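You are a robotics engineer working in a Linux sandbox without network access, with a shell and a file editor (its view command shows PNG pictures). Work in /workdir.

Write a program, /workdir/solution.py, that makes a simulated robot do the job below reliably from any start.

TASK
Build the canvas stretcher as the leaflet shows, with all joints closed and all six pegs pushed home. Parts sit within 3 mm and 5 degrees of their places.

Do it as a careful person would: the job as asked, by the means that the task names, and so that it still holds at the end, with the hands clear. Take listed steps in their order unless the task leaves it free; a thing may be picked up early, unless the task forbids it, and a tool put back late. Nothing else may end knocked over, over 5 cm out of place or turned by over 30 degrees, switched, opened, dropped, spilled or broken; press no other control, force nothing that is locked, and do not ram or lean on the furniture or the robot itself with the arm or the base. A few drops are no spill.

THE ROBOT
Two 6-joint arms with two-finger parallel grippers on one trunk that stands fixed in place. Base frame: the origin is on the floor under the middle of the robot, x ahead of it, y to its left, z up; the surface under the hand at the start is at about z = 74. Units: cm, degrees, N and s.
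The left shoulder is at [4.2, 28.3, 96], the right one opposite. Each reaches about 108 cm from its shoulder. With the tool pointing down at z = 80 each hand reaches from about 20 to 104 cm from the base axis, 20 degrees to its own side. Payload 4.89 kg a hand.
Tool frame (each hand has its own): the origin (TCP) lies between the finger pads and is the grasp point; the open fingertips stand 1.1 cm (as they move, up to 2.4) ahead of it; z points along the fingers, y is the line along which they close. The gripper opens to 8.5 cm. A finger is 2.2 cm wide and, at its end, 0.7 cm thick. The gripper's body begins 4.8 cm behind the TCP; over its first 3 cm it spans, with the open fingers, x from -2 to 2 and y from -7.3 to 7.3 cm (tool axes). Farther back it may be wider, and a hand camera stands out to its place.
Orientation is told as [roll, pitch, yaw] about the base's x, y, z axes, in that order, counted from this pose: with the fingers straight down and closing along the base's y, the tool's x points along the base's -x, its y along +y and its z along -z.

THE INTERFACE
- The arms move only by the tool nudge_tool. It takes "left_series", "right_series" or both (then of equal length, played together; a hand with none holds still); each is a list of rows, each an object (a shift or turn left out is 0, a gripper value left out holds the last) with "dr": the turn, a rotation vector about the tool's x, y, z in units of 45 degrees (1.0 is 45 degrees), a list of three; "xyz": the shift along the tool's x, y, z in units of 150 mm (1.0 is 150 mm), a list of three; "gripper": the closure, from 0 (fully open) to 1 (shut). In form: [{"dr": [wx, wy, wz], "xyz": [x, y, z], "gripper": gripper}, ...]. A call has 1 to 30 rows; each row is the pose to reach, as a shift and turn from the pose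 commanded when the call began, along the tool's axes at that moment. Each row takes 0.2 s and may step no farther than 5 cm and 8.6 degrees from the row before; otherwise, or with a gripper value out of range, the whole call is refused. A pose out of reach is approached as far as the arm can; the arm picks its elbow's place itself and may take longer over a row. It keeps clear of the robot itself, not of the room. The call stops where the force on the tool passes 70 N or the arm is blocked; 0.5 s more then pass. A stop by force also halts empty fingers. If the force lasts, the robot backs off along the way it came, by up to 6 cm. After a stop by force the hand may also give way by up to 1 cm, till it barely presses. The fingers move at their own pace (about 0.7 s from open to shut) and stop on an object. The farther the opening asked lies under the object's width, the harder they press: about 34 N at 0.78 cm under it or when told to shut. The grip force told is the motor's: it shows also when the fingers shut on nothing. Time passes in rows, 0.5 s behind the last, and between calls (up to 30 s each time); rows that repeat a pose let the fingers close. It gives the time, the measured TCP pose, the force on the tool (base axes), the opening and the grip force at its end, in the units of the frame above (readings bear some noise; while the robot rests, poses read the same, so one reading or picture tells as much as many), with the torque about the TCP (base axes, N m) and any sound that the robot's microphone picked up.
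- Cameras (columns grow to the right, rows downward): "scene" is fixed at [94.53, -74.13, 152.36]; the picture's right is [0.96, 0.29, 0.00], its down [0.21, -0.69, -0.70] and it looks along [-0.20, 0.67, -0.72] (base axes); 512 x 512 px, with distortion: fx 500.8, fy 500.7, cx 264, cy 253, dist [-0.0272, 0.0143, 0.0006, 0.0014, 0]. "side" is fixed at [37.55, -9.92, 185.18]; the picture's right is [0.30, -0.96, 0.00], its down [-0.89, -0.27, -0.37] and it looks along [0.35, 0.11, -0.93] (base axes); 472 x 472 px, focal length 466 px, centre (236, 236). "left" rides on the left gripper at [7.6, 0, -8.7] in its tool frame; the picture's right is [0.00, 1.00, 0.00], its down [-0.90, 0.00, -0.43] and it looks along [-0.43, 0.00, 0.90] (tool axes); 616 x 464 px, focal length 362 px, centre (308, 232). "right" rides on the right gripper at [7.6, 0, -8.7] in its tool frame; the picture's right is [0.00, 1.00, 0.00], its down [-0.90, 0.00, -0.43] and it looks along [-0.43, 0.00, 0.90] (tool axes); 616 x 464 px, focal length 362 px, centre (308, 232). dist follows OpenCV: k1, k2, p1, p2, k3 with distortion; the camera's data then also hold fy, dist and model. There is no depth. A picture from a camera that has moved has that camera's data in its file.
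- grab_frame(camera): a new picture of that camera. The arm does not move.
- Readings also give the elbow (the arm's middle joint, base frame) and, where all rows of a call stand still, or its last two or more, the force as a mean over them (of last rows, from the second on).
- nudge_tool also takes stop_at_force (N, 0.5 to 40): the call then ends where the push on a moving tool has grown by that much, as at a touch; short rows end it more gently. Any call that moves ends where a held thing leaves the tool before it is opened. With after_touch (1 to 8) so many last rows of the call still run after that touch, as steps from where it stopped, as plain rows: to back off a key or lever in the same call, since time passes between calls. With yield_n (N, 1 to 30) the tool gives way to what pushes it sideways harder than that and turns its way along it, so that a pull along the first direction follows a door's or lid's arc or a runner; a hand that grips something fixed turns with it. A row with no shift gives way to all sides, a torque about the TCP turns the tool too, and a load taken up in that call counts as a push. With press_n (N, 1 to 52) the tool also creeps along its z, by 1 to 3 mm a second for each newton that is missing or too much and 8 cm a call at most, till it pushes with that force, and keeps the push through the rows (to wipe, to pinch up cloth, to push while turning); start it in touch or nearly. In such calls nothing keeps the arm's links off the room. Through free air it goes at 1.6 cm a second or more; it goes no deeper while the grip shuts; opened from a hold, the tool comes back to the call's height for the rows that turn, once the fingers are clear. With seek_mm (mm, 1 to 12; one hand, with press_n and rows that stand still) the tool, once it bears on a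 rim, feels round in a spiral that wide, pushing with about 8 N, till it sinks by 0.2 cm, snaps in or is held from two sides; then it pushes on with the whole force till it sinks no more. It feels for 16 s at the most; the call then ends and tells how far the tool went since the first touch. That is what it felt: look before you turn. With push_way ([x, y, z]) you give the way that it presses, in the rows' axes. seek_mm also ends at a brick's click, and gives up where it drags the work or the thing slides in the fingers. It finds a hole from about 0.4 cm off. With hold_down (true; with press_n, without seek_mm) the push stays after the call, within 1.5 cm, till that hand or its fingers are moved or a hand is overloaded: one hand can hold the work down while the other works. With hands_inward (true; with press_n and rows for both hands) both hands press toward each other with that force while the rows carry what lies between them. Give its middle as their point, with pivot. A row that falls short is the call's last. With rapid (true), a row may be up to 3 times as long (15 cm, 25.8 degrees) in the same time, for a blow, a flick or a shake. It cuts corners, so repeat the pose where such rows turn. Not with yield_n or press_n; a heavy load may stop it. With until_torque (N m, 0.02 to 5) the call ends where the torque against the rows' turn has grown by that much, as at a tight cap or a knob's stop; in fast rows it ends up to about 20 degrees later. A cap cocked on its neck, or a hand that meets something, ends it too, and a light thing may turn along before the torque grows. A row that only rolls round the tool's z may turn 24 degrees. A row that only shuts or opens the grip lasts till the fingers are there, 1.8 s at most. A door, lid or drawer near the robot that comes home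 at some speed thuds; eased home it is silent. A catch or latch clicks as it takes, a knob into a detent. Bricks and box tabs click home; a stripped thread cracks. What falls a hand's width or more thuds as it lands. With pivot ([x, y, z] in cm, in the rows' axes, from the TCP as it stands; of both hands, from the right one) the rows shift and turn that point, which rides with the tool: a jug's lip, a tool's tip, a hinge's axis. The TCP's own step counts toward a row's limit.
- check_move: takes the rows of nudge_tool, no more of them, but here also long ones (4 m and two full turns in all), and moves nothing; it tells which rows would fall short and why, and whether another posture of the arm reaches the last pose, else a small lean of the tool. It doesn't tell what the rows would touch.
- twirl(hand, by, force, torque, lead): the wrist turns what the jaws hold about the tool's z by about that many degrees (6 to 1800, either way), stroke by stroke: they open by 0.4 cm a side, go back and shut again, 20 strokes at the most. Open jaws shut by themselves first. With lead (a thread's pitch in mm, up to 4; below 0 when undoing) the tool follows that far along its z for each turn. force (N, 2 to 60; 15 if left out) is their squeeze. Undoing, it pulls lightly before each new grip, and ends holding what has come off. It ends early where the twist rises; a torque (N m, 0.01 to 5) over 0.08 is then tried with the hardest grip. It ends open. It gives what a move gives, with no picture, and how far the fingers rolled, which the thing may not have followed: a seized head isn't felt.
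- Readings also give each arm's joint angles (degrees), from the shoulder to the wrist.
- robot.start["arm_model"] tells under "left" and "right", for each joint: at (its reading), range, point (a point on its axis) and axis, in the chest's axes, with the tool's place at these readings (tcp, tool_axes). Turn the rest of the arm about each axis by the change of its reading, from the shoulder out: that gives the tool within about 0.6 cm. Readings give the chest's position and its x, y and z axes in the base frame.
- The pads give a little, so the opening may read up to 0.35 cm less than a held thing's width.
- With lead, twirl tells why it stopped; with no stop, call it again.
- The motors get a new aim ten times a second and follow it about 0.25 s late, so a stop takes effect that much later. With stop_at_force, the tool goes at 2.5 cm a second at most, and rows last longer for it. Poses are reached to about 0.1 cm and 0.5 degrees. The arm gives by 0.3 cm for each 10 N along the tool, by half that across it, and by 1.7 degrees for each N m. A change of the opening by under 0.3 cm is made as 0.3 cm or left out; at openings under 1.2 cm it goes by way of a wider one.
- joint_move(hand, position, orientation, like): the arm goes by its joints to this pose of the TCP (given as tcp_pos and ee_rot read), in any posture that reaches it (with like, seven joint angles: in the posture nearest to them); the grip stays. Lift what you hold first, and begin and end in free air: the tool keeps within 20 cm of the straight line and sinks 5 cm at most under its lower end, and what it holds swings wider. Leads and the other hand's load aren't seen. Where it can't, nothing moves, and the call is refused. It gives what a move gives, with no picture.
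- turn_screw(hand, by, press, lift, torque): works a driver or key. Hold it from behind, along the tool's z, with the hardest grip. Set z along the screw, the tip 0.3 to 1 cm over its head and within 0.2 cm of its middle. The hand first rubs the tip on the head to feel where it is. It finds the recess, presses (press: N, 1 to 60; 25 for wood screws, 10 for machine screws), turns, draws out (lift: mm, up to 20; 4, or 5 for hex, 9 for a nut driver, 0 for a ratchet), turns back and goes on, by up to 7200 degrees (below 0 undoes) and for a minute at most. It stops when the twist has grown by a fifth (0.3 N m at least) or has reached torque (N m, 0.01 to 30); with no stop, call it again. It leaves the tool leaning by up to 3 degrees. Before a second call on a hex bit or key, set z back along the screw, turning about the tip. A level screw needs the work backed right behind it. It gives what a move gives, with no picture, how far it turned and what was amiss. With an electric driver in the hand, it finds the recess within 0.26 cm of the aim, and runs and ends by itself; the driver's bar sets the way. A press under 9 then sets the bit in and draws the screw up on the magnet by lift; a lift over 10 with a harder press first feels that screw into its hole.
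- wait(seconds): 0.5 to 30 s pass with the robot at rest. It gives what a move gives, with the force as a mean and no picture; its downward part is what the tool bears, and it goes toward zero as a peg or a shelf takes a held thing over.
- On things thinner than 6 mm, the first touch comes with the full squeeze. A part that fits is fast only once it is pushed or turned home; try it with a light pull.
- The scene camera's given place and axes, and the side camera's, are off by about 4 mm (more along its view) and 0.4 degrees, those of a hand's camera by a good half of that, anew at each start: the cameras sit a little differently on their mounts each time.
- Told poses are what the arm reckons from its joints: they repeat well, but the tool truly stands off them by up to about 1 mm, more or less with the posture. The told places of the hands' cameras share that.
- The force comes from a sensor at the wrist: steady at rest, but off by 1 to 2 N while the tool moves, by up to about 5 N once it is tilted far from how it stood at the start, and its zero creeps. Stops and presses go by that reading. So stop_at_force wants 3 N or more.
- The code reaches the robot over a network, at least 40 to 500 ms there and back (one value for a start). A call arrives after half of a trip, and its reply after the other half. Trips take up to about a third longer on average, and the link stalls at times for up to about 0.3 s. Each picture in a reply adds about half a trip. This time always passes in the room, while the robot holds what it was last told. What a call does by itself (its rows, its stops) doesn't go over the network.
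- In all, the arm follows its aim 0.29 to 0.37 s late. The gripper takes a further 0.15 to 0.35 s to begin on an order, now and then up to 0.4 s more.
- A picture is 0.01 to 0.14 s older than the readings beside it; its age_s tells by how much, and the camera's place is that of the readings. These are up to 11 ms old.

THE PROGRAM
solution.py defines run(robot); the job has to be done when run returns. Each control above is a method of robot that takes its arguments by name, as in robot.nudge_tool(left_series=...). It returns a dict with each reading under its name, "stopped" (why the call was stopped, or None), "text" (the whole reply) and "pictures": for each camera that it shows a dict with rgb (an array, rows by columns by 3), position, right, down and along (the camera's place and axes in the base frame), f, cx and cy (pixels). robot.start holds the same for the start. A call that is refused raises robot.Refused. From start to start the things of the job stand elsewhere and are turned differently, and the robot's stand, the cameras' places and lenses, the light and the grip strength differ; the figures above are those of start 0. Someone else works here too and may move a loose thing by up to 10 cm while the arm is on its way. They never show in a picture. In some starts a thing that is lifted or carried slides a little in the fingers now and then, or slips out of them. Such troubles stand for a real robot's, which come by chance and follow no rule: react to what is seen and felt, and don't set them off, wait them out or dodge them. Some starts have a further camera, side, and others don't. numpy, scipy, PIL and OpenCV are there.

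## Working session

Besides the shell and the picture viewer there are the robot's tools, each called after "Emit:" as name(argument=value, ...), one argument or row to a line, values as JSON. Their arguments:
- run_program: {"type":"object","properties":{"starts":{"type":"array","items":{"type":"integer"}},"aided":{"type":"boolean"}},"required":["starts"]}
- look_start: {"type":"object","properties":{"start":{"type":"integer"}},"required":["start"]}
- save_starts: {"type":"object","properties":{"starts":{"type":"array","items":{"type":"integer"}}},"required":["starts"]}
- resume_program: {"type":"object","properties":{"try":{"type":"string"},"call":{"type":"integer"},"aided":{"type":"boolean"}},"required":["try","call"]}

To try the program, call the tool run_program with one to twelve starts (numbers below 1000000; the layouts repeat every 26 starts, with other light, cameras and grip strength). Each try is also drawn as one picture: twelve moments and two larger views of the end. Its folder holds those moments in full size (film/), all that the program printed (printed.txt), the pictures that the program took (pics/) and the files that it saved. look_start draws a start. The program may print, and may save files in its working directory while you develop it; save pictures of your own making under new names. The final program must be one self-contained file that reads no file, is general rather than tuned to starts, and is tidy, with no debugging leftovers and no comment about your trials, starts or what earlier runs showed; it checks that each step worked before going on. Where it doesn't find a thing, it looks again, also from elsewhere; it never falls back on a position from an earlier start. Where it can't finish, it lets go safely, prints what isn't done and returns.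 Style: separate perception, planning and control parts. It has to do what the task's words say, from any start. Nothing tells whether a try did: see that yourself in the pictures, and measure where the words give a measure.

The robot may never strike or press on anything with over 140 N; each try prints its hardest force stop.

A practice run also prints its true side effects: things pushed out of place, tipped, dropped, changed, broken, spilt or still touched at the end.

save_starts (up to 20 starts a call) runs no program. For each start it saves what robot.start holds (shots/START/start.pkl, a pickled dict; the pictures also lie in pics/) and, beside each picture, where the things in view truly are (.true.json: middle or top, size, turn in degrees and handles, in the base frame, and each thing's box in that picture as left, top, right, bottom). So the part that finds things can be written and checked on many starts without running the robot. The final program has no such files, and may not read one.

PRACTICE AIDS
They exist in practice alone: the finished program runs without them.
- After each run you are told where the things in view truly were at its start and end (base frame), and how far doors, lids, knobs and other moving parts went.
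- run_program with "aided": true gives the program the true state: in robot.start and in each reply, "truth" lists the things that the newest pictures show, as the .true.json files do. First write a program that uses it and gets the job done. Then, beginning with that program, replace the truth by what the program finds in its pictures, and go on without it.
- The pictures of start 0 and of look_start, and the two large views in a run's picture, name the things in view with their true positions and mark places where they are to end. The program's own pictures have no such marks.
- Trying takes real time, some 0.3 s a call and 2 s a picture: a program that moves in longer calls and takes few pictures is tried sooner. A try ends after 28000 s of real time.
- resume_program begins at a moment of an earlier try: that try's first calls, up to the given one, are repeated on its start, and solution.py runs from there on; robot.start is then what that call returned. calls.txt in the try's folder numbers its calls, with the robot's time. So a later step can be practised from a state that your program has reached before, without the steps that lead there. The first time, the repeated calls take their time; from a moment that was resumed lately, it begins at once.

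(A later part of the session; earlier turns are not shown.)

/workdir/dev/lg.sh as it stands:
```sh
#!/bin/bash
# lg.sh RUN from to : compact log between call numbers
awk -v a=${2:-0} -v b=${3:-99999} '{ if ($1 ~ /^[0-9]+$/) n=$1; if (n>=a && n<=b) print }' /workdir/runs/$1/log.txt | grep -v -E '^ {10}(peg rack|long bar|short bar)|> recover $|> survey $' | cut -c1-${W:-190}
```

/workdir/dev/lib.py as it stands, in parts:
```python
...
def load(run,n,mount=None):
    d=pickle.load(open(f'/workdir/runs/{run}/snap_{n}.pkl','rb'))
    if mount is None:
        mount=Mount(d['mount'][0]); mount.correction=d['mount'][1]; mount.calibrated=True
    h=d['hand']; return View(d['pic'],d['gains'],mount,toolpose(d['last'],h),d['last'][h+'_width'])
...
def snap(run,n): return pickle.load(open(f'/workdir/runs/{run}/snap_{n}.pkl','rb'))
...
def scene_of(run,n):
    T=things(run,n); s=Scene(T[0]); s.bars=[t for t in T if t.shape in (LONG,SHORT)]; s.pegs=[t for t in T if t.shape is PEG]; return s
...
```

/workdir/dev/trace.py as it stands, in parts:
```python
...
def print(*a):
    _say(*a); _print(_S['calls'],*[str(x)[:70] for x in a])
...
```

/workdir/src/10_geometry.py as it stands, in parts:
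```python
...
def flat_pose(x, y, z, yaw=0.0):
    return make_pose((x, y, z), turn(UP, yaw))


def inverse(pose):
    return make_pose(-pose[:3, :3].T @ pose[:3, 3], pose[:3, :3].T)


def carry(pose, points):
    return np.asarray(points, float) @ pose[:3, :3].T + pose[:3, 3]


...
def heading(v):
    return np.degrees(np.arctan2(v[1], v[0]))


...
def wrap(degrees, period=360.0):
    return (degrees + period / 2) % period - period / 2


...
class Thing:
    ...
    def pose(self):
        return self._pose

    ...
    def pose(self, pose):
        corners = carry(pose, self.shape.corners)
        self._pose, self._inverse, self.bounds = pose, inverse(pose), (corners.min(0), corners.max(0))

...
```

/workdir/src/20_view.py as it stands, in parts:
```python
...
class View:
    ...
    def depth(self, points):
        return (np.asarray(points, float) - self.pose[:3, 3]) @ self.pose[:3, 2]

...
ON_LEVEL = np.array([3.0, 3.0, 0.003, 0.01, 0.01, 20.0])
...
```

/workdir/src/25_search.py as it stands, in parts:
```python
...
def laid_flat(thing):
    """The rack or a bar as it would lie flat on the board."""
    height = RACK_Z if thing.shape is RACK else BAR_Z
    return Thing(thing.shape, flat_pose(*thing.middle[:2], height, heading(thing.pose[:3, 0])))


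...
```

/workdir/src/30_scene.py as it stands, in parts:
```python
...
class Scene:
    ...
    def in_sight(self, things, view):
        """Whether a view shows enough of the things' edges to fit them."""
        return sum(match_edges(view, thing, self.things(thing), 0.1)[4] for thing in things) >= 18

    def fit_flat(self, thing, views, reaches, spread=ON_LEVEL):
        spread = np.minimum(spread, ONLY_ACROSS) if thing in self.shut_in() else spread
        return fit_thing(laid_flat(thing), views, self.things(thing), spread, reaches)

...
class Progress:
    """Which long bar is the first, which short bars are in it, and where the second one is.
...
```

```bash
cd /workdir; W=220 dev/lg.sh 033_start126 370 660
```

```text
 381   < take #69 right w 3.4 open 5.4 cost 1.0 at [ 65.54 -23.36  77.53] yaw 90 lean 0 F [0.5 0.1 0.7]
 388   < line_up #73 [ 0.045 -0.059  0.     0.     0.     0.139]
 395 < join_short #74 A [-0.06 1.79 75.80 yaw 0.03] rack [79.00 -38.05 76.60 yaw 0.29] gaps {1: -0.072, -1: -0.036, 0: 0.018} tips [0.03, 0.09, -0.0]
 395 > bring long bar[78.96 9.97 75.80 yaw 0.13]
 397   < inspect #75 right long bar [78.99 9.92 75.80 yaw 0.08] 
 402   < take #75 right w 3.4 open 5.4 cost 2.4 at [74.49  9.94 77.48] yaw 0 lean 0 F [1.1 0.5 0.8]
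 410   < put_down #75 [78.77 -6.51 75.80 yaw 0.32]
 410 > join_second 
 415   < review #77 A [-0.06 1.74 75.80 yaw 0.10] rack [79.00 -38.05 76.60 yaw 0.24] gaps {1: -0.018, -1: -0.015, 0: 0.024} tips [0.07, 0.16, 0.04] B [[0.0, 0.0, 0.0], [4.72, 4.74, 4.76]]
 415   > swing_short 0 -0.116
 427     < take #77 right w 3.4 open 5.4 cost 1.0 at [ 78.97 -16.01  77.51] yaw -90 lean 0 F [-0.7  0.5  1. ]
 430 > join_second 
 435   < review #79 A [-0.02 1.77 75.80 yaw 0.25] rack [79.00 -38.04 76.60 yaw 0.17] gaps {1: -0.076, -1: -0.036, 0: -0.01} tips [0.02, -0.02, -0.06] B [[-0.05, -0.05, -0.05], [4.71, 4.71, 4.71]]
 447   < take #79 right w 3.4 open 5.4 cost 3.6 at [82.79 -6.46 77.56] yaw 1 lean 0 F [-0.7  0.9  0.8]
 454   < line_up #83 [-0.013  0.019  0.     0.     0.    -0.186]
 457   · right {'stop_at_force': 6}  dF [0.9 4.4 0. ] miss [-0.061  0.144 -0.03 ] w 3.4 
 464   < review #85 A [-0.03 1.72 75.80 yaw 0.05] rack [79.02 -38.06 76.60 yaw 0.11] gaps {1: 0.13, -1: -0.136, 0: -0.009} tips [-0.2, -0.19, -0.24] B [[-0.2, -0.2, -0.2], [-0.01, -0.02, -0.02]]
 464 > set_peg [ 78.976 -31.841  76.7  ]
 469   < inspect #87 right peg [[ 68.49 -43.36  76.3 ] axis [0. 0. 1.]] 
 474   < take #87 right w 1.4 open 3.0 cost 0.6 at [ 68.5  -43.36  79.16] yaw 45 lean 0 F [ 0.6  0.3 -0.5]
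 477   held peg #88 tip moved [-0.07  -0.003  0.001] axis [ 0. -0.  0.]
 485 > press_peg ('first', 0)
 492   · right {'stop_at_force': 5} stopped in row 17 (rig dF [-0.4  0.4  1.2] miss [-0.004 -0.037  0.65 ] w 0.0 
 492   > press 48 at [ 78.9  -31.9   80.28]
 493     · right {'press_n': 48}  dF [-13.4  -1.2  46.7] miss [ 0.04 -0.01 -0.07] w 0.0 
 493   < press #88 [ 78.94 -31.91  80.21] F [-13.8  -0.7  47.1]
 494 > set_peg [ 65.604 -31.894  76.7  ]
 498   < inspect #90 right peg [[ 89.36 -43.3   76.3 ] axis [-0.  0.  1.]] 
 502   < take #90 right w 1.4 open 3.0 cost 0.4 at [ 89.36 -43.3   79.2 ] yaw -30 lean 0 F [ 0.   0.2 -0.3]
 505   held peg #91 tip moved [-0.     0.003  0.003] axis [0. 0. 0.]
 513 > press_peg ('first', -1)
 520   · right {'stop_at_force': 5} stopped in row 16 (rig dF [-1.3  0.   1.3] miss [0.002 0.021 0.66 ] w 0.0 
 520   > press 48 at [ 65.61 -31.8   80.29]
 521     · right {'press_n': 48}  dF [-12.4  -1.1  47.6] miss [ 0.01  0.03 -0.08] w 0.0 
 521   < press #91 [ 65.62 -31.77  80.21] F [-13.2  -0.5  48.8]
 522 > set_peg [ 92.208 -31.691  76.7  ]
 526   < inspect #93 right peg [[ 68.54 -38.36  76.3 ] axis [-0.  0.  1.]] 
 530   < take #93 right w 1.4 open 3.0 cost 0.6 at [ 68.54 -38.39  79.23] yaw 0 lean 0 F [-0.6  0.   0.6]
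 533   held peg #94 tip moved [0.02  0.005 0.003] axis [0. 0. 0.]
 541 > press_peg ('first', 1)
 544   · right {'stop_at_force': 5} stopped in row 18 (rig dF [0.3 0.6 0.4] miss [-0.003  0.032  0.65 ] w 0.0 
 544   > press 48 at [ 92.32 -31.78  80.28]
 545     · right {'press_n': 48}  dF [-12.5  -1.4  46.6] miss [ 0.04  0.02 -0.05] w 0.0 
 545   < press #94 [ 92.36 -31.76  80.23] F [-12.8  -0.8  47.5]
 546 > set_peg [ 78.73 -11.29  76.7 ]
 551   < inspect #96 right peg [[ 93.41 -38.28  76.3 ] axis [-0.  0.  1.]] 
 557   < take #96 right w 1.36 open 3.0 cost 0.0 at [ 93.43 -38.29  79.16] yaw -90 lean 0 F [-0.2  0.2 -0.2]
 560   held peg #97 tip moved [-0.016 -0.007  0.001] axis [ 0. -0.  0.]
 568 > press_peg ('second', 0)
 575   · right {'stop_at_force': 5} stopped in row 18 (rig dF [ 0.1 -0.2  0.7] miss [ 0.027 -0.037  0.66 ] w 0.0 
 575   > press 48 at [ 78.79 -11.26  80.29]
 576     · right {'press_n': 48}  dF [-10.   -5.   48.4] miss [ 0.01  0.03 -0.07] w 0.0 
 576   < press #97 [ 78.8  -11.23  80.22] F [-10.5  -4.9  49.3]
 577 > set_peg [ 65.463 -11.249  76.7  ]
 581   < inspect #99 right peg [[ 93.4  -43.32  76.3 ] axis [-0.  0.  1.]] 
 593   < take #99 right w 1.4 open 3.0 cost 0.0 at [ 93.48 -43.33  79.15] yaw -0 lean 0 F [-0.3 -0.1  0. ]
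 596   held peg #100 tip moved [0.016 0.007 0.003] axis [0. 0. 0.]
 604 > press_peg ('second', -1)
 607   · right {'stop_at_force': 5} stopped in row 18 (rig dF [-0.6  0.2  1.3] miss [-0.034  0.003  0.66 ] w 0.0 
 607   > press 48 at [ 65.38 -11.13  80.29]
 608     · right {'press_n': 48}  dF [-12.1  -5.9  47.9] miss [ 0.03  0.01 -0.06] w 0.0 
 608   < press #100 [ 65.41 -11.12  80.23] F [-13.7  -5.2  48.7]
 609 > set_peg [ 92.014 -10.997  76.7  ]
 613   < inspect #102 right peg [[ 79.58 -44.94  76.3 ] axis [0. 0. 1.]] 
 621   < take #102 right w 1.36 open 3.0 cost 1.8 at [ 79.41 -44.75  79.3 ] yaw -75 lean 12 F [-0.6 -0.6  0. ]
 624   held peg #103 tip moved [-0.086  0.01   0.018] axis [ 0.  0. -0.]
 630   · right {'stop_at_force': 8} stopped in row 22 (rig dF [ 0.6 -0.6  1. ] miss [0.047 0.045 0.609] w 1.36 
 632 > press_peg ('second', 1)
 637   · right {'stop_at_force': 5} stopped in row 10 (rig dF [ 0.2 -1.1  0.8] miss [ 0.025 -0.027  1.684] w 0.0 
 637   > press 48 at [ 92.49 -11.6   81.49]
 638     · right {'press_n': 48}  dF [-10.8  -4.9  47.2] miss [-0.03  0.04 -1.1 ] w 0.0 
 638   < press #103 [ 92.46 -11.56  80.39] F [-10.6  -6.2  47.9]
 644 < review #105 A [0.08 1.74 75.80 yaw -0.02] rack [79.04 -38.02 76.60 yaw 0.14] gaps {1: 0.193, -1: -0.195, 0: 0.023} tips [-0.33, -0.34, -0.35] B [[-0.31, -0.31, -0.31], [0.03, 0.05, 0.06]]
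 644 The stretcher is built: all joints are closed and all six pegs are home.
```

```bash
cd /workdir; cat dev/lib.py; cat dev/res.py; cat src/10_geometry.py | sed -n 60,213p
```

```text
import glob,sys,pickle
sys.path.insert(0,'/workdir/dev')
exec(''.join(open(f).read() for f in sorted(glob.glob('/workdir/src/*.py'))))
np.set_printoptions(precision=3,suppress=True,linewidth=200)
import base as _b, data
def toolpose(st,h): return make_pose(st[h+'_tcp_pos'],_b.rot(*st[h+'_ee_rot']))
def draw(view,things,others=(),scale=2,reach=0.1):
    im=np.clip(view.rgb,0,255).astype(np.uint8); im[view.open==0]=im[view.open==0]//2+np.array([0,40,0],np.uint8)
    im=cv2.resize(im,None,fx=scale,fy=scale,interpolation=cv2.INTER_CUBIC)
    for t in things:
        o=[x for x in list(things)+list(others) if x is not t]
        sets=[peg_outline(view,t,o)] if t.shape is PEG else [box_outline(view,t,o),hole_outline(view,t,o)]
        for _,px,_ in sets:
            for p in px: cv2.circle(im,tuple(np.round(((p+0.5)*scale-0.5)*16).astype(int).tolist()),16,(255,0,255),-1,cv2.LINE_AA,4)
    return im
def show(ims,cols=2,name='a'):
    ims=list(ims)
    while len(ims)%cols: ims.append(ims[0]*0)
    cv2.imwrite(f'/workdir/view/{name}.png',np.vstack([np.hstack(ims[i:i+cols]) for i in range(0,len(ims),cols)])[:,:,::-1])
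def load(run,n,mount=None):
    d=pickle.load(open(f'/workdir/runs/{run}/snap_{n}.pkl','rb'))
    if mount is None:
        mount=Mount(d['mount'][0]); mount.correction=d['mount'][1]; mount.calibrated=True
    h=d['hand']; return View(d['pic'],d['gains'],mount,toolpose(d['last'],h),d['last'][h+'_width'])
def fmt(t):
    p=t.pose; return f"[{p[0,3]:.3f} {p[1,3]:.3f} {p[2,3]:.3f} yaw {heading(p[:3,0]):.2f} pitch {np.degrees(np.arcsin(p[2,0])):.2f} roll {np.degrees(np.arcsin(p[2,1])):.2f}]"
def resid(v,t,others=()):
    pts,nr,fd,w,n=match_edges(v,t,list(others),0.2)
    W=carry(t.pose,pts); r=np.sum((fd-v.project(W))*nr,1)*v.depth(W)/362
    g={}
    for p,x,ww in zip(pts,r,w):
        if ww>1.2: k='hole%d'%round(p[0]/10)
        elif abs(p[0])>14.99 or abs(abs(p[0])-8.7)<.005 or abs(abs(p[0])-11.75)<.005: k='end%.1f%s'%(p[0],'T' if p[2]>0 else 'B')
        else: k='y%.1f%s'%(p[1],'T' if p[2]>0 else 'B')
        g.setdefault(k,[]).append(x)
    return ' '.join(f'{k}:{np.median(x):.3f}({len(x)})' for k,x in sorted(g.items()) if len(x)>2)
SH={s.name:s for s in (LONG,SHORT,RACK,PEG)}
def snap(run,n): return pickle.load(open(f'/workdir/runs/{run}/snap_{n}.pkl','rb'))
def things(run,n): return [Thing(SH[a],b) for a,b in snap(run,n)['things']]
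def scene_of(run,n):
    T=things(run,n); s=Scene(T[0]); s.bars=[t for t in T if t.shape in (LONG,SHORT)]; s.pegs=[t for t in T if t.shape is PEG]; return s
def terr(t,truth):
    c=[x for x in truth or () if t.shape.name.split()[0] in x['name']]
    if not c: return ''
    x=min(c,key=lambda x:np.linalg.norm(np.subtract(x['centre'],t.middle))); return f"err {np.round(t.middle-x['centre'],2)} tilt {x['tilt']}"
def survey_views(run,last):
    """views of the survey that ended with snap `last` (no calibration in between)"""
    ns=list(range(last-9,last+1)); d={'left':[],'right':[]}
    for n in ns: d[snap(run,n)['hand']].append(load(run,n))
    return d,[x for n in ns for x in snap(run,n)['truth'] or ()]

class _Resumed:
    def __init__(s,robot,start): s._r=robot; s.start=start; s.Refused=robot.Refused
    def __getattr__(s,k): return getattr(s._r,k)
def resumed(robot,run,n,seed):
    SH={s.name:s for s in (LONG,SHORT,RACK,PEG)}
    start=pickle.load(open(f'/workdir/shots/{seed}/start.pkl','rb'))
    job=Job(_Resumed(robot,start)); w=job.worker; _S['w']=w
    w.station.readings=robot.wait(seconds=0.5)
    for arm in w.station.arms.values(): arm.aim=arm.pose
    for run,k in ([("018_start19",k) for k in (51,)] if seed==19 else [])+[(run,k) for k in range(1,n+1)]:
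        d=pickle.load(open(f'/workdir/runs/{run}/snap_{k}.pkl','rb')); arm=w.station.arms[d['hand']]
        arm.mount.told,arm.mount.correction=d['mount']; arm.mount.calibrated=not np.allclose(d['mount'][1],np.eye(4))
    T=[Thing(SH[a],b) for a,b in d['things']]; w.scene=Scene(T[0]); w.planner=Planner(w.scene)
    w.scene.bars=[t for t in T if t.shape in (LONG,SHORT)]; w.scene.pegs=[t for t in T if t.shape is PEG]
    w.builder,w.helper=sorted(w.station.arms.values(),key=lambda a:np.linalg.norm(a.reach.base-T[0].middle))
    w.set_up=lambda:None
    return job


def to_twist(pose):
    return np.r_[pose[:3, 3], Rotation.from_matrix(pose[:3, :3]).as_rotvec(degrees=True)]


def difference(a, b):
    """Distance and angle between two poses."""
    twist = to_twist(inverse(a) @ b)
    return np.linalg.norm(twist[:3]), np.linalg.norm(twist[3:])


def heading(v):
    return np.degrees(np.arctan2(v[1], v[0]))


def level(yaw):
    return np.array([np.cos(np.radians(yaw)), np.sin(np.radians(yaw)), 0.0])


def wrap(degrees, period=360.0):
    return (degrees + period / 2) % period - period / 2


def slope(v):
    """Angle between a unit vector and straight up."""
    return np.degrees(np.arccos(np.clip(v[2], -1, 1)))


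def circle(radius, height, count):
    angle = (np.arange(count) + 0.5) * 2 * np.pi / count
    return np.c_[radius * np.cos(angle), radius * np.sin(angle), np.full(count, height)]


class Shape:
    """A rigid body made of boxes (centre, half sizes), with round holes (x, y, z, radius)."""

    def __init__(self, name, boxes, holes=(), spacing=0.5):
        self.name = name
        self.boxes = [(np.array(c, float), np.array(h, float)) for c, h in boxes]
        self.holes = np.array(holes, float).reshape(-1, 4)
        self.corners = np.array([c + h * s for c, h in self.boxes
                                 for s in itertools.product((-1, 1), repeat=3)])
        self.edges = self._edge_samples(spacing)

    def _edge_samples(self, spacing):
        """Points on the box edges, each with its direction and its two faces' normals."""
        rows, eye = [], np.eye(3)
        for centre, half in self.boxes:
            for a, b, c in ((0, 1, 2), (1, 2, 0), (2, 0, 1)):
                reach = half[a] - 0.35
                if reach <= 0:
                    continue
                steps = np.linspace(-reach, reach, min(int(2 * reach / spacing) + 1, 60))
                for sb, sc in itertools.product((-1, 1), repeat=2):
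                    corner = centre + sb * half[b] * eye[b] + sc * half[c] * eye[c]
                    rows += [(corner + s * eye[a], eye[a], sb * eye[b], sc * eye[c]) for s in steps]
        return np.array(rows)

    def distance(self, local):
        """Signed distance of points given in the shape's own frame."""
        best = np.full(local.shape[:-1], np.inf)
        for centre, half in self.boxes:
            x, y, z = (np.abs(local[..., i] - centre[i]) - half[i] for i in range(3))
            outside = np.sqrt(np.maximum(x, 0) ** 2 + np.maximum(y, 0) ** 2 + np.maximum(z, 0) ** 2)
            best = np.minimum(best, outside + np.minimum(np.maximum(np.maximum(x, y), z), 0))
        return best

    def ray_entry(self, origin, rays):
        """How many ray lengths lie before the shape is met (inf for a miss), in its own frame."""
        best = np.full(len(rays), np.inf)
        scale = 1 / np.where(np.abs(rays) < 1e-9, 1e-9, rays)
        for centre, half in self.boxes:
            a, b = (centre - half - origin) * scale, (centre + half - origin) * scale
            near, far = np.minimum(a, b).max(1), np.maximum(a, b).min(1)
            best = np.minimum(best, np.where((near < far) & (far > 0), near, np.inf))
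        return best


LONG = Shape("long bar", [((0, 0, 0), (15.0, BAR_WIDTH / 2, BAR_THICK / 2))],
             [(k * MORTISE_PITCH, 0, BAR_THICK / 2, 0.41) for k in (-1, 0, 1)])
SHORT = Shape("short bar",
              [((0, 0, 0), (SHOULDER, BAR_WIDTH / 2, BAR_THICK / 2))]
              + [((k * (SHOULDER + TENON_TIP) / 2, 0, 0), ((TENON_TIP - SHOULDER) / 2, 1.2, 0.3)) for k in (-1, 1)],
              [(k * TENON_HOLE, 0, 0.3, 0.42) for k in (-1, 1)])
RACK = Shape("peg rack", [((0, 0, -0.85), (8.0, 4.5, 0.85))],
             [(6.0 * i, 2.5 * j, 0, 0.45) for i in (-1, 0, 1) for j in (-1, 1)])
BOARD = Shape("board", [((0, 0, -BOARD_THICK / 2), (BOARD_WIDTH / 2, BOARD_LENGTH / 2, BOARD_THICK / 2))])
PEG = Shape("peg", [((0, 0, PEG_LENGTH - PEG_HEAD / 2), (PEG_RADIUS, PEG_RADIUS, PEG_HEAD / 2)),
                    ((0, 0, 0.8), (SHANK_RADIUS, SHANK_RADIUS, 0.8))])


class Thing:
    """A shape at a pose. A bar's x runs along it; a peg's z runs from its tip to its head."""

    def __init__(self, shape, pose):
        self.shape, self.pose = shape, pose

    @property
    def pose(self):
        return self._pose

    @pose.setter
    def pose(self, pose):
        corners = carry(pose, self.shape.corners)
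        self._pose, self._inverse, self.bounds = pose, inverse(pose), (corners.min(0), corners.max(0))

    @property
    def middle(self):
        return carry(self.pose, (0, 0, PEG_LENGTH / 2) if self.shape is PEG else (0, 0, 0))

    @property
    def head(self):
        return carry(self.pose, (0, 0, PEG_LENGTH - PEG_HEAD / 2))

    @property
    def holes(self):
        return carry(self.pose, self.shape.holes[:, :3])

    def distance(self, points):
        return self.shape.distance(carry(self._inverse, points))

    def ray_entry(self, origin, rays):
        return self.shape.ray_entry(carry(self._inverse, origin), rays @ self.pose[:3, :3])


def top_at(point, things):
    """The height of the uppermost surface at a place."""
    origin = np.array([point[0], point[1], TABLE_Z + 20])
    return origin[2] - min([20.0] + [thing.ray_entry(origin, -UP[None])[0] for thing in things])


def peg_pose(head, axis):
    """A peg with the middle of its head at a place and its axis, from tip to head, as given."""
    side = unit(np.cross(UP if abs(axis[2]) < 0.9 else (0, 1, 0), axis))
    return make_pose(head - (PEG_LENGTH - PEG_HEAD / 2) * np.asarray(axis), np.c_[side, np.cross(axis, side), axis])


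def tip_reach(opening):
    """How far the fingertips stand ahead of the TCP."""
    return float(np.interp(opening, (0, 1.3, 2.3, 3.4, 4.7, 5.9, 7.2, 8.5),
                           (2.43, 2.45, 2.41, 2.33, 2.15, 1.92, 1.57, 1.1)))


def finger_boxes(opening):
    """One finger as (x half width, y from, y to, z from, z to): pad, its back, knuckle, links."""
    inner, tip = opening / 2, tip_reach(opening)
    outer = 6.3 + 0.15 * opening
    return [(1.1, inner, inner + 0.75, tip - 3.8, tip),
            (0.8, inner + 0.75, inner + 1.3, tip - 3.8, tip - 0.6),
            (1.9, inner, inner + 1.5, tip - 5.4, tip - 3.7),
            (1.4, inner + 1.3, inner + 3.2, tip - 5.9, tip - 4.3),
            (1.9, 0.6 * inner, (inner + 3.2 + outer) / 2, -7.5, tip - 5.9),
            (1.9, 0.0, outer, -10.0, min(tip - 7.4, -5.0))]
```

```bash
cd /workdir; cat src/20_view.py
```

```text
# ======================================================================================
# Perception: pictures, and models fitted to their edges
# ======================================================================================

def white_balance(rgb):
    """Channel gains that make the bright, nearly grey parts of a picture (table, wall) grey."""
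    pixels = cv2.blur(rgb.astype(np.float32), (5, 5)).reshape(-1, 3) + 1
    usable = pixels[pixels.max(1) < 252] if (pixels.max(1) < 252).any() else pixels
    grey = np.median(usable[usable[:, 1] >= np.percentile(usable[:, 1], 65)], axis=0)
    return (grey[1] / grey).astype(np.float32)


def told_camera_pose(picture):
    left, _, right = np.linalg.svd(np.c_[picture["right"], picture["down"], picture["along"]])
    return make_pose(picture["position"], left @ right)


class View:
    """One picture with its camera. A hand camera comes with its Mount, tool pose and opening."""

    def __init__(self, picture, gains, mount=None, tool=None, opening=None):
        self.rgb = picture["rgb"].astype(np.float32) * gains
        self.told = told_camera_pose(picture) if mount is None else tool @ mount.told
        self.mount, self.tool = mount, tool
        self.focal = np.array([picture["f"], picture.get("fy") or picture["f"]], float)
        self.centre = np.array([picture["cx"], picture["cy"]], float) - 0.5
        self.dist = None if picture.get("dist") is None else np.array(picture["dist"], float)
        self.size = np.array(self.rgb.shape[1::-1])
        red, green, blue = np.moveaxis(self.rgb, 2, 0)
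        soft = np.log(cv2.GaussianBlur(self.rgb, (0, 0), 0.7) + 4)
        redness, yellowness = soft[..., 0] - soft[..., 1], soft[..., 1] - soft[..., 2]
        ruddy = redness - 0.5 * np.maximum(yellowness, 0)
        self.channels = {"warm": red - blue, "light": np.ascontiguousarray(green), "ruddy": 100 * ruddy}
        self.wood = (soft[..., 0] > np.log(30)) & (yellowness > 0.17) & (redness > 0.05) & (redness < 0.8 * yellowness)
        self.brown = (soft[..., 0] > np.log(20)) & (ruddy > 0.09) & ~self.wood
        self.open = np.ones(self.rgb.shape[:2], np.uint8)
        if mount is not None:
            self._mask_fingers(opening)

    @property
    def pose(self):
        return self.told if self.mount is None else self.told @ self.mount.correction

    def _mask_fingers(self, opening):
        for half, y0, y1, z0, z1 in finger_boxes(opening):
            for side in (-1, 1):
                corners = np.array(list(itertools.product((-half, half), (side * y0, side * y1), (z0, z1))))
                pixels = np.clip(self.project(carry(self.tool, corners)), -3000, 3000).astype(np.int32)
                cv2.fillConvexPoly(self.open, cv2.convexHull(pixels), 0)
        margin = 7 if self.mount.calibrated else 25
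        self.open = cv2.erode(self.open, np.ones((margin, margin), np.uint8))

    def project(self, points, pose=None):
        pose = self.pose if pose is None else pose
        local = (np.asarray(points, float) - pose[:3, 3]) @ pose[:3, :3]
        flat = local[..., :2] / np.maximum(local[..., 2:], 0.5)
        if self.dist is not None:
            k1, k2, p1, p2, k3 = self.dist
            x, y = np.moveaxis(np.clip(flat, -1.2, 1.2), -1, 0)
            r2 = x * x + y * y
            gain = 1 + r2 * (k1 + r2 * (k2 + r2 * k3))
            flat = np.stack([x * gain + 2 * p1 * x * y + p2 * (r2 + 2 * x * x),
                             y * gain + 2 * p2 * x * y + p1 * (r2 + 2 * y * y)], -1)
        return flat * self.focal + self.centre

    def rays(self, pixels):
        """Directions through pixels, scaled to unit depth."""
        flat = (np.asarray(pixels, float).reshape(-1, 2) - self.centre) / self.focal
        if self.dist is not None:
            flat = cv2.undistortPoints(flat[:, None], np.eye(3), self.dist)[:, 0]
        return np.c_[flat, np.ones(len(flat))] @ self.pose[:3, :3].T

    def on_plane(self, pixels, height):
        rays, origin = self.rays(pixels), self.pose[:3, 3]
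        return origin + rays * ((height - origin[2]) / np.minimum(rays[:, 2], -1e-3))[:, None]

    def depth(self, points):
        return (np.asarray(points, float) - self.pose[:3, 3]) @ self.pose[:3, 2]

    def sample(self, image, pixels, border=cv2.BORDER_REPLICATE):
        pixels = np.asarray(pixels, np.float32)
        grid = pixels if pixels.ndim == 3 else pixels.reshape(-1, 1, 2)
        if grid.size == 0:
            return np.zeros(pixels.shape[:-1], np.float32)
        values = cv2.remap(image.astype(np.float32, copy=False), grid, None, cv2.INTER_LINEAR, borderMode=border)
        return values.reshape(pixels.shape[:-1] + image.shape[2:])

    def shows(self, pixels):
        """Which pixels are inside the picture and not covered by the fingers."""
        index = np.round(np.clip(pixels, -1, self.size)).astype(int)
        inside = np.all((index >= 1) & (index < self.size - 1), axis=-1)
        index = np.clip(index, 0, self.size - 1)
        return inside & (self.open[index[..., 1], index[..., 0]] > 0)

    def unhidden(self, points, things):
        """Which points are in sight, with none of the things in front of them."""
        origin = self.pose[:3, 3]
        seen = self.shows(self.project(points)) & (self.depth(points) > 2)
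        limit = 1 - 0.1 / np.linalg.norm(points - origin, axis=1)
        for thing in things:
            seen &= thing.ray_entry(origin, points - origin) > limit
        return seen


class Mount:
    """Where a hand camera sits: as the robot tells it, and the measured correction to that."""

    def __init__(self, told):
        self.told = told
        self.correction = np.eye(4)
        self.calibrated = False


def image_normals(view, points, tangents, outwards):
    """Pixels of edge points and the unit normals there that point off the body."""
    pixels = view.project(points)
    along = unit(view.project(points + 0.05 * tangents) - pixels)
    normals = np.c_[along[:, 1], -along[:, 0]]
    sign = np.sum(normals * (view.project(points + 0.05 * outwards) - pixels), axis=1)
    return pixels, normals * np.where(sign < 0, -1, 1)[:, None]


def box_outline(view, thing, others, sharp=False):
    """A bar's outline where no wood lies beside it, or the rim of the rack's top.

    `sharp` leaves out the shaded lower edges and the bevelled tips of tenons.
    """
    points, tangents, first, second = np.moveaxis(thing.shape.edges, 1, 0)
    axes, origin = thing.pose[:3, :3], view.pose[:3, 3]
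    sight = unit(carry(inverse(thing.pose), origin) - points)
    a, b = np.sum(sight * first, 1), np.sum(sight * second, 1)
    keep = (points[:, 2] > -1e-6) if thing.shape is RACK else (a > 0) != (b > 0)
    if sharp and thing.shape is not RACK:
        keep &= (np.maximum(first @ axes[2], second @ axes[2]) > 0.5) & (np.abs(tangents @ axes[2]) < 0.7)
        keep &= (np.abs(points[:, 0]) < TENON_TIP - 0.3) | (thing.shape is LONG)
    outwards = np.where((a > 0)[:, None], first * np.abs(b)[:, None] + second * a[:, None],
                        second * np.abs(a)[:, None] + first * b[:, None])
    if thing.shape is RACK:
        outwards = (first + second) * (1, 1, 0)
    points, world = points[keep], carry(thing.pose, points[keep])
    pixels, normals = image_normals(view, world, tangents[keep] @ axes.T, unit(outwards[keep]) @ axes.T)
    keep = view.unhidden(world, [thing] + others)
    if thing.shape is not RACK:
        for offset in (1.5, 4.0):
            rays = view.rays(pixels + offset * normals)
            for other in [thing] + [o for o in others if o.shape is not RACK]:
                keep &= np.isinf(other.ray_entry(origin, rays))
    return points[keep], pixels[keep], normals[keep]


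def hole_outline(view, thing, others):
    """The rims of a thing's holes, with normals that point into the hole."""
    ring = circle(1.0, 0.0, 12)
    points = np.concatenate([hole[:3] + hole[3] * ring for hole in thing.shape.holes])
    radial = np.tile(ring, (len(thing.shape.holes), 1)) @ thing.pose[:3, :3].T
    world = carry(thing.pose, points)
    pixels, normals = image_normals(view, world, np.cross(thing.pose[:3, 2], radial), -radial)
    keep = view.unhidden(world, [thing] + others)
    return points[keep], pixels[keep], normals[keep]


PEG_HEAD_RINGS = np.r_[circle(0.5, PEG_LENGTH, 48), circle(PEG_RADIUS, PEG_LENGTH - 0.15, 48),
                       circle(PEG_RADIUS, PEG_LENGTH - PEG_HEAD, 48)]
PEG_SHANK_RINGS = np.r_[circle(SHANK_RADIUS, PEG_LENGTH - PEG_HEAD, 48), circle(SHANK_RADIUS, 0.3, 48),
                        circle(0.24, 0.0, 48)]


def peg_hulls(view, pose):
    """The convex outlines of head and shank, each as (model points, pixels), counterclockwise."""
    hulls = []
    for rings in (PEG_HEAD_RINGS, PEG_SHANK_RINGS):
        pixels = view.project(carry(pose, rings))
        order = ConvexHull(pixels, qhull_options="QJ").vertices
        hulls.append((rings[order], pixels[order]))
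    return hulls


def peg_outline(view, thing, others):
    """A peg's outline: those of head and shank, less what lies within the other."""
    hulls, rows = peg_hulls(view, thing.pose), []
    for (model, pixels), (_, neighbour) in zip(hulls, hulls[::-1]):
        model, pixels = np.r_[model, model[:1]], np.r_[pixels, pixels[:1]]
        arc = np.r_[0, np.cumsum(np.linalg.norm(np.diff(pixels, axis=0), axis=1))]
        at = (np.arange(28) + 0.5) * arc[-1] / 28
        index = np.clip(np.searchsorted(arc, at) - 1, 0, len(arc) - 2)
        share = ((at - arc[index]) / np.maximum(arc[index + 1] - arc[index], 1e-9))[:, None]
        points = model[index] * (1 - share) + model[index + 1] * share
        along = unit(pixels[index + 1] - pixels[index])
        normals = np.c_[along[:, 1], -along[:, 0]]
        at = view.project(carry(thing.pose, points))
        clear = np.array([cv2.pointPolygonTest(neighbour.astype(np.float32), tuple(p), True) < -1.0
                          for p in at + 1.5 * normals])
        clear &= view.unhidden(carry(thing.pose, points), others)
        rows.append((points[clear], at[clear], normals[clear]))
    return tuple(np.concatenate(column) for column in zip(*rows))


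def find_edges(view, channel, pixels, normals, radius, least):
    """Along each normal, the place where the channel falls most steeply, and whether it is clear."""
    steps = np.arange(-np.ceil(radius) - 2, np.ceil(radius) + 2.01, 0.5)
    lines = pixels[:, None] + steps[None, :, None] * normals[:, None]
    side = normals[:, None, ::-1] * (0.8, -0.8)
    profile = sum(view.sample(view.channels[channel], lines + k * side) for k in (-1, 0, 1)) / 3
    fall = -2 * ndimage.gaussian_filter1d(profile, 1.6, axis=1, order=1, mode="nearest")
    usable = view.shows(lines) & (np.abs(steps) <= radius)
    peaks = usable & (fall >= np.roll(fall, 1, 1)) & (fall > np.roll(fall, -1, 1)) & (fall > least)
    best = np.argmax(np.where(peaks, fall * (1 - 0.5 * (steps / radius) ** 2), -1), axis=1)
    best = np.clip(best, 1, len(steps) - 2)
    rows = np.arange(len(pixels))
    before, at, after = (fall[rows, best + k] for k in (-1, 0, 1))
    offset = steps[best] + 0.25 * (before - after) / np.minimum(before - 2 * at + after, -1e-6)
    found = pixels + np.clip(offset, -radius - 1, radius + 1)[:, None] * normals
    return found, peaks[rows, best] & view.shows(found + 2 * normals) & view.shows(found - 2 * normals)


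def match_edges(view, thing, others, reach):
    """Pairs model edge points with picture edges within `reach` cm.

    Returns model points, normals, matched pixels, weights, and how many points were tried.
    """
    scale = view.focal[0] / max(view.depth(thing.middle), 8.0)
    radius = float(np.clip(reach * scale, 1.5, 40))
    if thing.shape is PEG:
        sets = [(peg_outline(view, thing, others), "ruddy", radius, 1.5, 1.0)]
    else:
        channel = "light" if thing.shape is RACK else "warm"
        sets = [(box_outline(view, thing, others, reach <= 0.4), channel, radius, 4.0, 0.5 if thing.shape is RACK else 1.0)]
        if reach <= 0.4 and scale > 6:
            sets.append((hole_outline(view, thing, others), "light", min(radius, 0.3 * scale), 6.0, 1.5))
    rows, tried = [(np.zeros((0, 3)), np.zeros((0, 2)), np.zeros((0, 2)), np.zeros(0))], 0
    for (points, pixels, normals), channel, within, least, weight in sets:
        if len(points):
            found, good = find_edges(view, channel, pixels, normals, within, least)
            rows.append((points[good], normals[good], found[good], np.full(good.sum(), weight)))
            tried += np.sum(good | (view.shows(pixels + 4 * normals) & view.shows(pixels - 4 * normals)))
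    return (*(np.concatenate(column) for column in zip(*rows)), tried)


def robust_solve(residuals, weights, values, spread, floor, rounds=4):
    """Gauss-Newton with Cauchy weights and a zero-mean prior of the given spread on the values."""
    values = values.copy()
    for _ in range(rounds):
        base = residuals(values)
        slopes = np.stack([(residuals(values + 1e-3 * e) - base) / 1e-3 for e in np.eye(len(values))], 1)
        scale = max(1.5 * np.median(np.abs(base)), floor)
        weight = weights / (1 + (base / (1.5 * scale)) ** 2) / (3 * scale) ** 2
        normal = slopes.T @ (weight[:, None] * slopes) + np.diag(1 / spread ** 2)
        values -= np.linalg.solve(normal, slopes.T @ (weight * base) + values / spread ** 2)
    return values


ON_LEVEL = np.array([3.0, 3.0, 0.003, 0.01, 0.01, 20.0])
ONLY_ACROSS = np.array([0.003, 3.0, 0.003, 0.01, 0.01, 20.0])
ONLY_SHIFTED = np.array([1.0, 1.0, 0.003, 0.01, 0.01, 0.2])
ANY_POSE = np.array([3.0, 3.0, 1.0, 15.0, 5.0, 20.0])
COARSE, FINE = (1.5, 0.8, 0.4, 0.2, 0.1), (0.4, 0.2, 0.1)


def fit_thing(thing, views, others=(), spread=ON_LEVEL, reaches=FINE, riders=()):
    """Fits a thing's pose to its edges in the views, and to those of things that ride with it.

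    `spread` tells how freely it may shift along and turn about its own axes. Returns the fitted
    Thing, the share of its visible edge points that lie on picture edges, and their number.
    """
    start, twist = thing.pose, np.zeros(6)
    others = [o for o in others if o is not thing and o not in riders]
    members = [(member.shape, inverse(start) @ member.pose) for member in (thing, *riders)]
    hits = tried = 0
    for reach in reaches:
        group = [Thing(shape, start @ from_twist(twist) @ place) for shape, place in members]
        matches = [(view, place, match_edges(view, member, others + [m for m in group if m is not member], reach))
                   for view in views for member, (_, place) in zip(group, members)]
        tried = sum(match[4] for _, _, match in matches)
        weights = np.concatenate([match[3] for _, _, match in matches])
        if len(weights) < 6:
            return group[0], 0.0, 0

        def residuals(values):
            pose = start @ from_twist(values)
            return np.concatenate([np.sum((view.project(carry(pose @ place, points)) - found) * normals, axis=1)
                                   for view, place, (points, normals, found, _, _) in matches])

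        twist = robust_solve(residuals, weights, twist, np.asarray(spread, float), 0.25)
        misses = residuals(twist)
        blur = np.clip(np.median(misses), -1, 1) if thing.shape is PEG else 0.0
        hits = int(np.sum(np.abs(misses - blur) < 1.0))
    return Thing(thing.shape, start @ from_twist(twist)), hits / max(tried, 1), hits


def calibrate_mount(mount, views, target, others):
    """Finds a hand camera's true place from views of one thing that lies flat, under many wrist turns.

    Returns the refitted thing and the middle view's share of edge points that fit.
    """
    start, values = target.pose, np.zeros(12)
    spread = np.r_[[0.2] * 3, [0.3] * 3, 2.0, 2.0, 0.05, 0.05, 0.05, 10.0]
    others = [o for o in others if o is not target]
    shares = [0.0]
    for reach in (1.2, 0.8, 0.6, 0.4, 0.2, 0.1, 0.1):
        mount.correction = from_twist(values[:6])
        target = Thing(target.shape, start @ from_twist(values[6:]))
        matches = [(view, match_edges(view, target, others, reach)) for view in views]
        matches = [(view, match) for view, match in matches if match[4] >= 20]
        if len(matches) < 3 or sum(len(match[3]) for _, match in matches) < 60:
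            return target, 0.0

        def errors(v):
            correction, pose = from_twist(v[:6]), start @ from_twist(v[6:])
            return [np.sum((view.project(carry(pose, points), view.told @ correction) - found) * normals, axis=1)
                    for view, (points, normals, found, _, _) in matches]

        weights = np.concatenate([match[3] for _, match in matches])
        values = robust_solve(lambda v: np.concatenate(errors(v)), weights, values, spread, 0.3)
        shares = [np.sum(np.abs(e) < 1.5) / match[4] for e, (_, match) in zip(errors(values), matches)]
    mount.correction = from_twist(values[:6])
    return Thing(target.shape, start @ from_twist(values[6:])), float(np.median(shares))
```

```bash
cd /workdir/dev; cat > /tmp/sk.py <<'E'
from lib import *
import re
for s in (122,124,126,127,128,129):
    run=f'033_start{s}'
    log=open(f'/workdir/runs/{run}/log.txt').read()
    ns=[int(x) for x in re.findall(r'< review #(\d+)',log)][-2:]
    N=max(int(f.split('_')[-1][:-4]) for f in glob.glob(f'/workdir/runs/{run}/snap_*.pkl'))
    print('==',s)
    for n in [ns[0]-1,ns[0],ns[1]-1,ns[1]]+[k for k in range(ns[1]+1,N+1)]:
        sc=scene_of(run,max(n,ns[0]+1) if n<=ns[0] else ns[1]+1); v=load(run,n); st=Progress(sc)
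        bars=[st.first,*st.shorts.values(),st.second]
        if not all(sc.in_sight([b],v) for b in bars) or v.depth(st.first.middle)>50: continue
        hs=[]
        for rep in range(2):
            hs=[]
            for b in bars:
                f,sh,h=sc.fit_flat(b,[v],(0.4,0.2,0.1),ON_LEVEL); b.pose=laid_flat(f).pose; hs.append(h)
        fr=st.first.pose if st.first.pose[:3,1]@st.frame[:3,1]>0 else st.first.pose@flat_pose(0,0,0,180)
        ya=heading(fr[:3,0]); yb=ya+wrap(heading(st.second.pose[:3,0])-ya,180)
        ang=[wrap(heading(b.pose[:3,0])-90-(ya+yb)/2,180) for b in st.shorts.values()]
        print(n,snap(run,n)['hand'],'depth %.0f'%v.depth(st.shorts[0].middle),'B across %.3f'%carry(inverse(fr),st.second.middle)[0],'by angle',np.round(-20.6*np.radians(ang),3),'mean %.3f'%(-20.6*np.radians(np.mean(ang))),'AB yaw %.2f'%(yb-ya),hs)
E
python /tmp/sk.py 2>&1 || PYTHONPATH=.:$PYTHONPATH python /tmp/sk.py
```

```text
Traceback (most recent call last):
  File "/tmp/sk.py", line 1, in <module>
    from lib import *
ModuleNotFoundError: No module named 'lib'
== 122
84 right depth 30 B across -0.035 by angle [-0.    -0.001 -0.008] mean -0.003 AB yaw -0.08 [142, 30, 29, 64, 57]
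85 right depth 31 B across -0.003 by angle [ 0.009  0.012 -0.012] mean 0.003 AB yaw 0.02 [61, 24, 26, 62, 84]
104 right depth 30 B across 0.018 by angle [-0.017  0.019  0.006] mean 0.003 AB yaw -0.17 [107, 31, 29, 64, 42]
105 right depth 31 B across 0.034 by angle [-0.001  0.023  0.011] mean 0.011 AB yaw -0.06 [47, 24, 26, 62, 47]
111 right depth 39 B across 0.084 by angle [0.    0.003 0.008] mean 0.004 AB yaw -0.19 [52, 18, 19, 62, 48]
== 124
90 right depth 30 B across -0.018 by angle [ 0.023 -0.002 -0.046] mean -0.008 AB yaw 0.01 [83, 30, 64, 31, 56]
91 right depth 31 B across 0.053 by angle [0.033 0.032 0.068] mean 0.044 AB yaw -0.24 [59, 26, 62, 25, 83]
110 right depth 30 B across -0.218 by angle [-0.052 -0.086 -0.118] mean -0.085 AB yaw 0.02 [101, 30, 64, 31, 41]
111 right depth 31 B across -0.240 by angle [-0.079 -0.072 -0.072] mean -0.074 AB yaw -0.08 [46, 26, 62, 24, 42]
117 right depth 40 B across -0.048 by angle [-0.079 -0.054 -0.03 ] mean -0.054 AB yaw -0.13 [50, 20, 62, 19, 48]
== 126
84 right depth 30 B across -0.172 by angle [-0.184 -0.183 -0.133] mean -0.167 AB yaw 0.04 [142, 30, 30, 64, 57]
85 right depth 31 B across -0.211 by angle [-0.202 -0.21  -0.17 ] mean -0.194 AB yaw 0.03 [61, 25, 25, 62, 84]
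104 right depth 30 B across -0.307 by angle [-0.233 -0.32  -0.284] mean -0.279 AB yaw 0.12 [107, 30, 30, 64, 45]
105 right depth 31 B across -0.315 by angle [-0.221 -0.306 -0.299] mean -0.275 AB yaw 0.06 [46, 26, 25, 62, 48]
111 right depth 39 B across -0.259 by angle [-0.262 -0.232 -0.294] mean -0.263 AB yaw 0.08 [50, 20, 19, 62, 48]
112 right depth 45 B across -0.263 by angle [-0.189 -0.205 -0.199] mean -0.198 AB yaw 0.00 [62, 18, 19, 60, 36]
== 127
89 right depth 30 B across -0.038 by angle [0.01  0.026 0.019] mean 0.018 AB yaw 0.12 [84, 29, 31, 62, 57]
90 right depth 31 B across 0.023 by angle [0.052 0.022 0.015] mean 0.030 AB yaw -0.12 [61, 26, 24, 62, 84]
109 right depth 30 B across 0.075 by angle [0.087 0.107 0.105] mean 0.100 AB yaw -0.02 [48, 29, 31, 63, 42]
110 right depth 31 B across 0.059 by angle [0.123 0.046 0.076] mean 0.082 AB yaw -0.04 [46, 26, 24, 62, 48]
116 right depth 39 B across 0.103 by angle [0.11  0.095 0.098] mean 0.101 AB yaw -0.20 [50, 20, 20, 62, 48]
== 128
74 right depth 30 B across -0.022 by angle [-0.032 -0.046 -0.044] mean -0.040 AB yaw 0.04 [143, 29, 64, 30, 56]
75 right depth 31 B across -0.093 by angle [-0.024 -0.048 -0.042] mean -0.038 AB yaw -0.06 [57, 25, 62, 25, 80]
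94 right depth 30 B across -0.080 by angle [-0.047 -0.044 -0.042] mean -0.044 AB yaw 0.05 [106, 29, 64, 30, 46]
95 right depth 31 B across -0.053 by angle [-0.039 -0.055 -0.026] mean -0.040 AB yaw -0.06 [47, 25, 61, 24, 48]
101 right depth 39 B across -0.068 by angle [-0.077 -0.076 -0.032] mean -0.062 AB yaw 0.02 [53, 19, 62, 20, 48]
102 right depth 45 B across -0.052 by angle [ 0.013 -0.038 -0.042] mean -0.023 AB yaw 0.04 [61, 19, 60, 21, 37]
== 129
82 right depth 30 B across -0.044 by angle [-0.024 -0.03  -0.067] mean -0.040 AB yaw -0.05 [84, 29, 31, 62, 58]
83 right depth 31 B across -0.032 by angle [-0.026  0.024 -0.055] mean -0.019 AB yaw -0.11 [62, 26, 25, 62, 84]
102 right depth 30 B across -0.091 by angle [-0.178 -0.197 -0.18 ] mean -0.185 AB yaw -0.25 [48, 29, 32, 64, 47]
103 right depth 31 B across -0.095 by angle [-0.188 -0.127 -0.161] mean -0.159 AB yaw -0.14 [47, 26, 25, 62, 48]
109 right depth 39 B across -0.124 by angle [-0.176 -0.114 -0.155] mean -0.148 AB yaw -0.02 [54, 21, 22, 62, 48]
```

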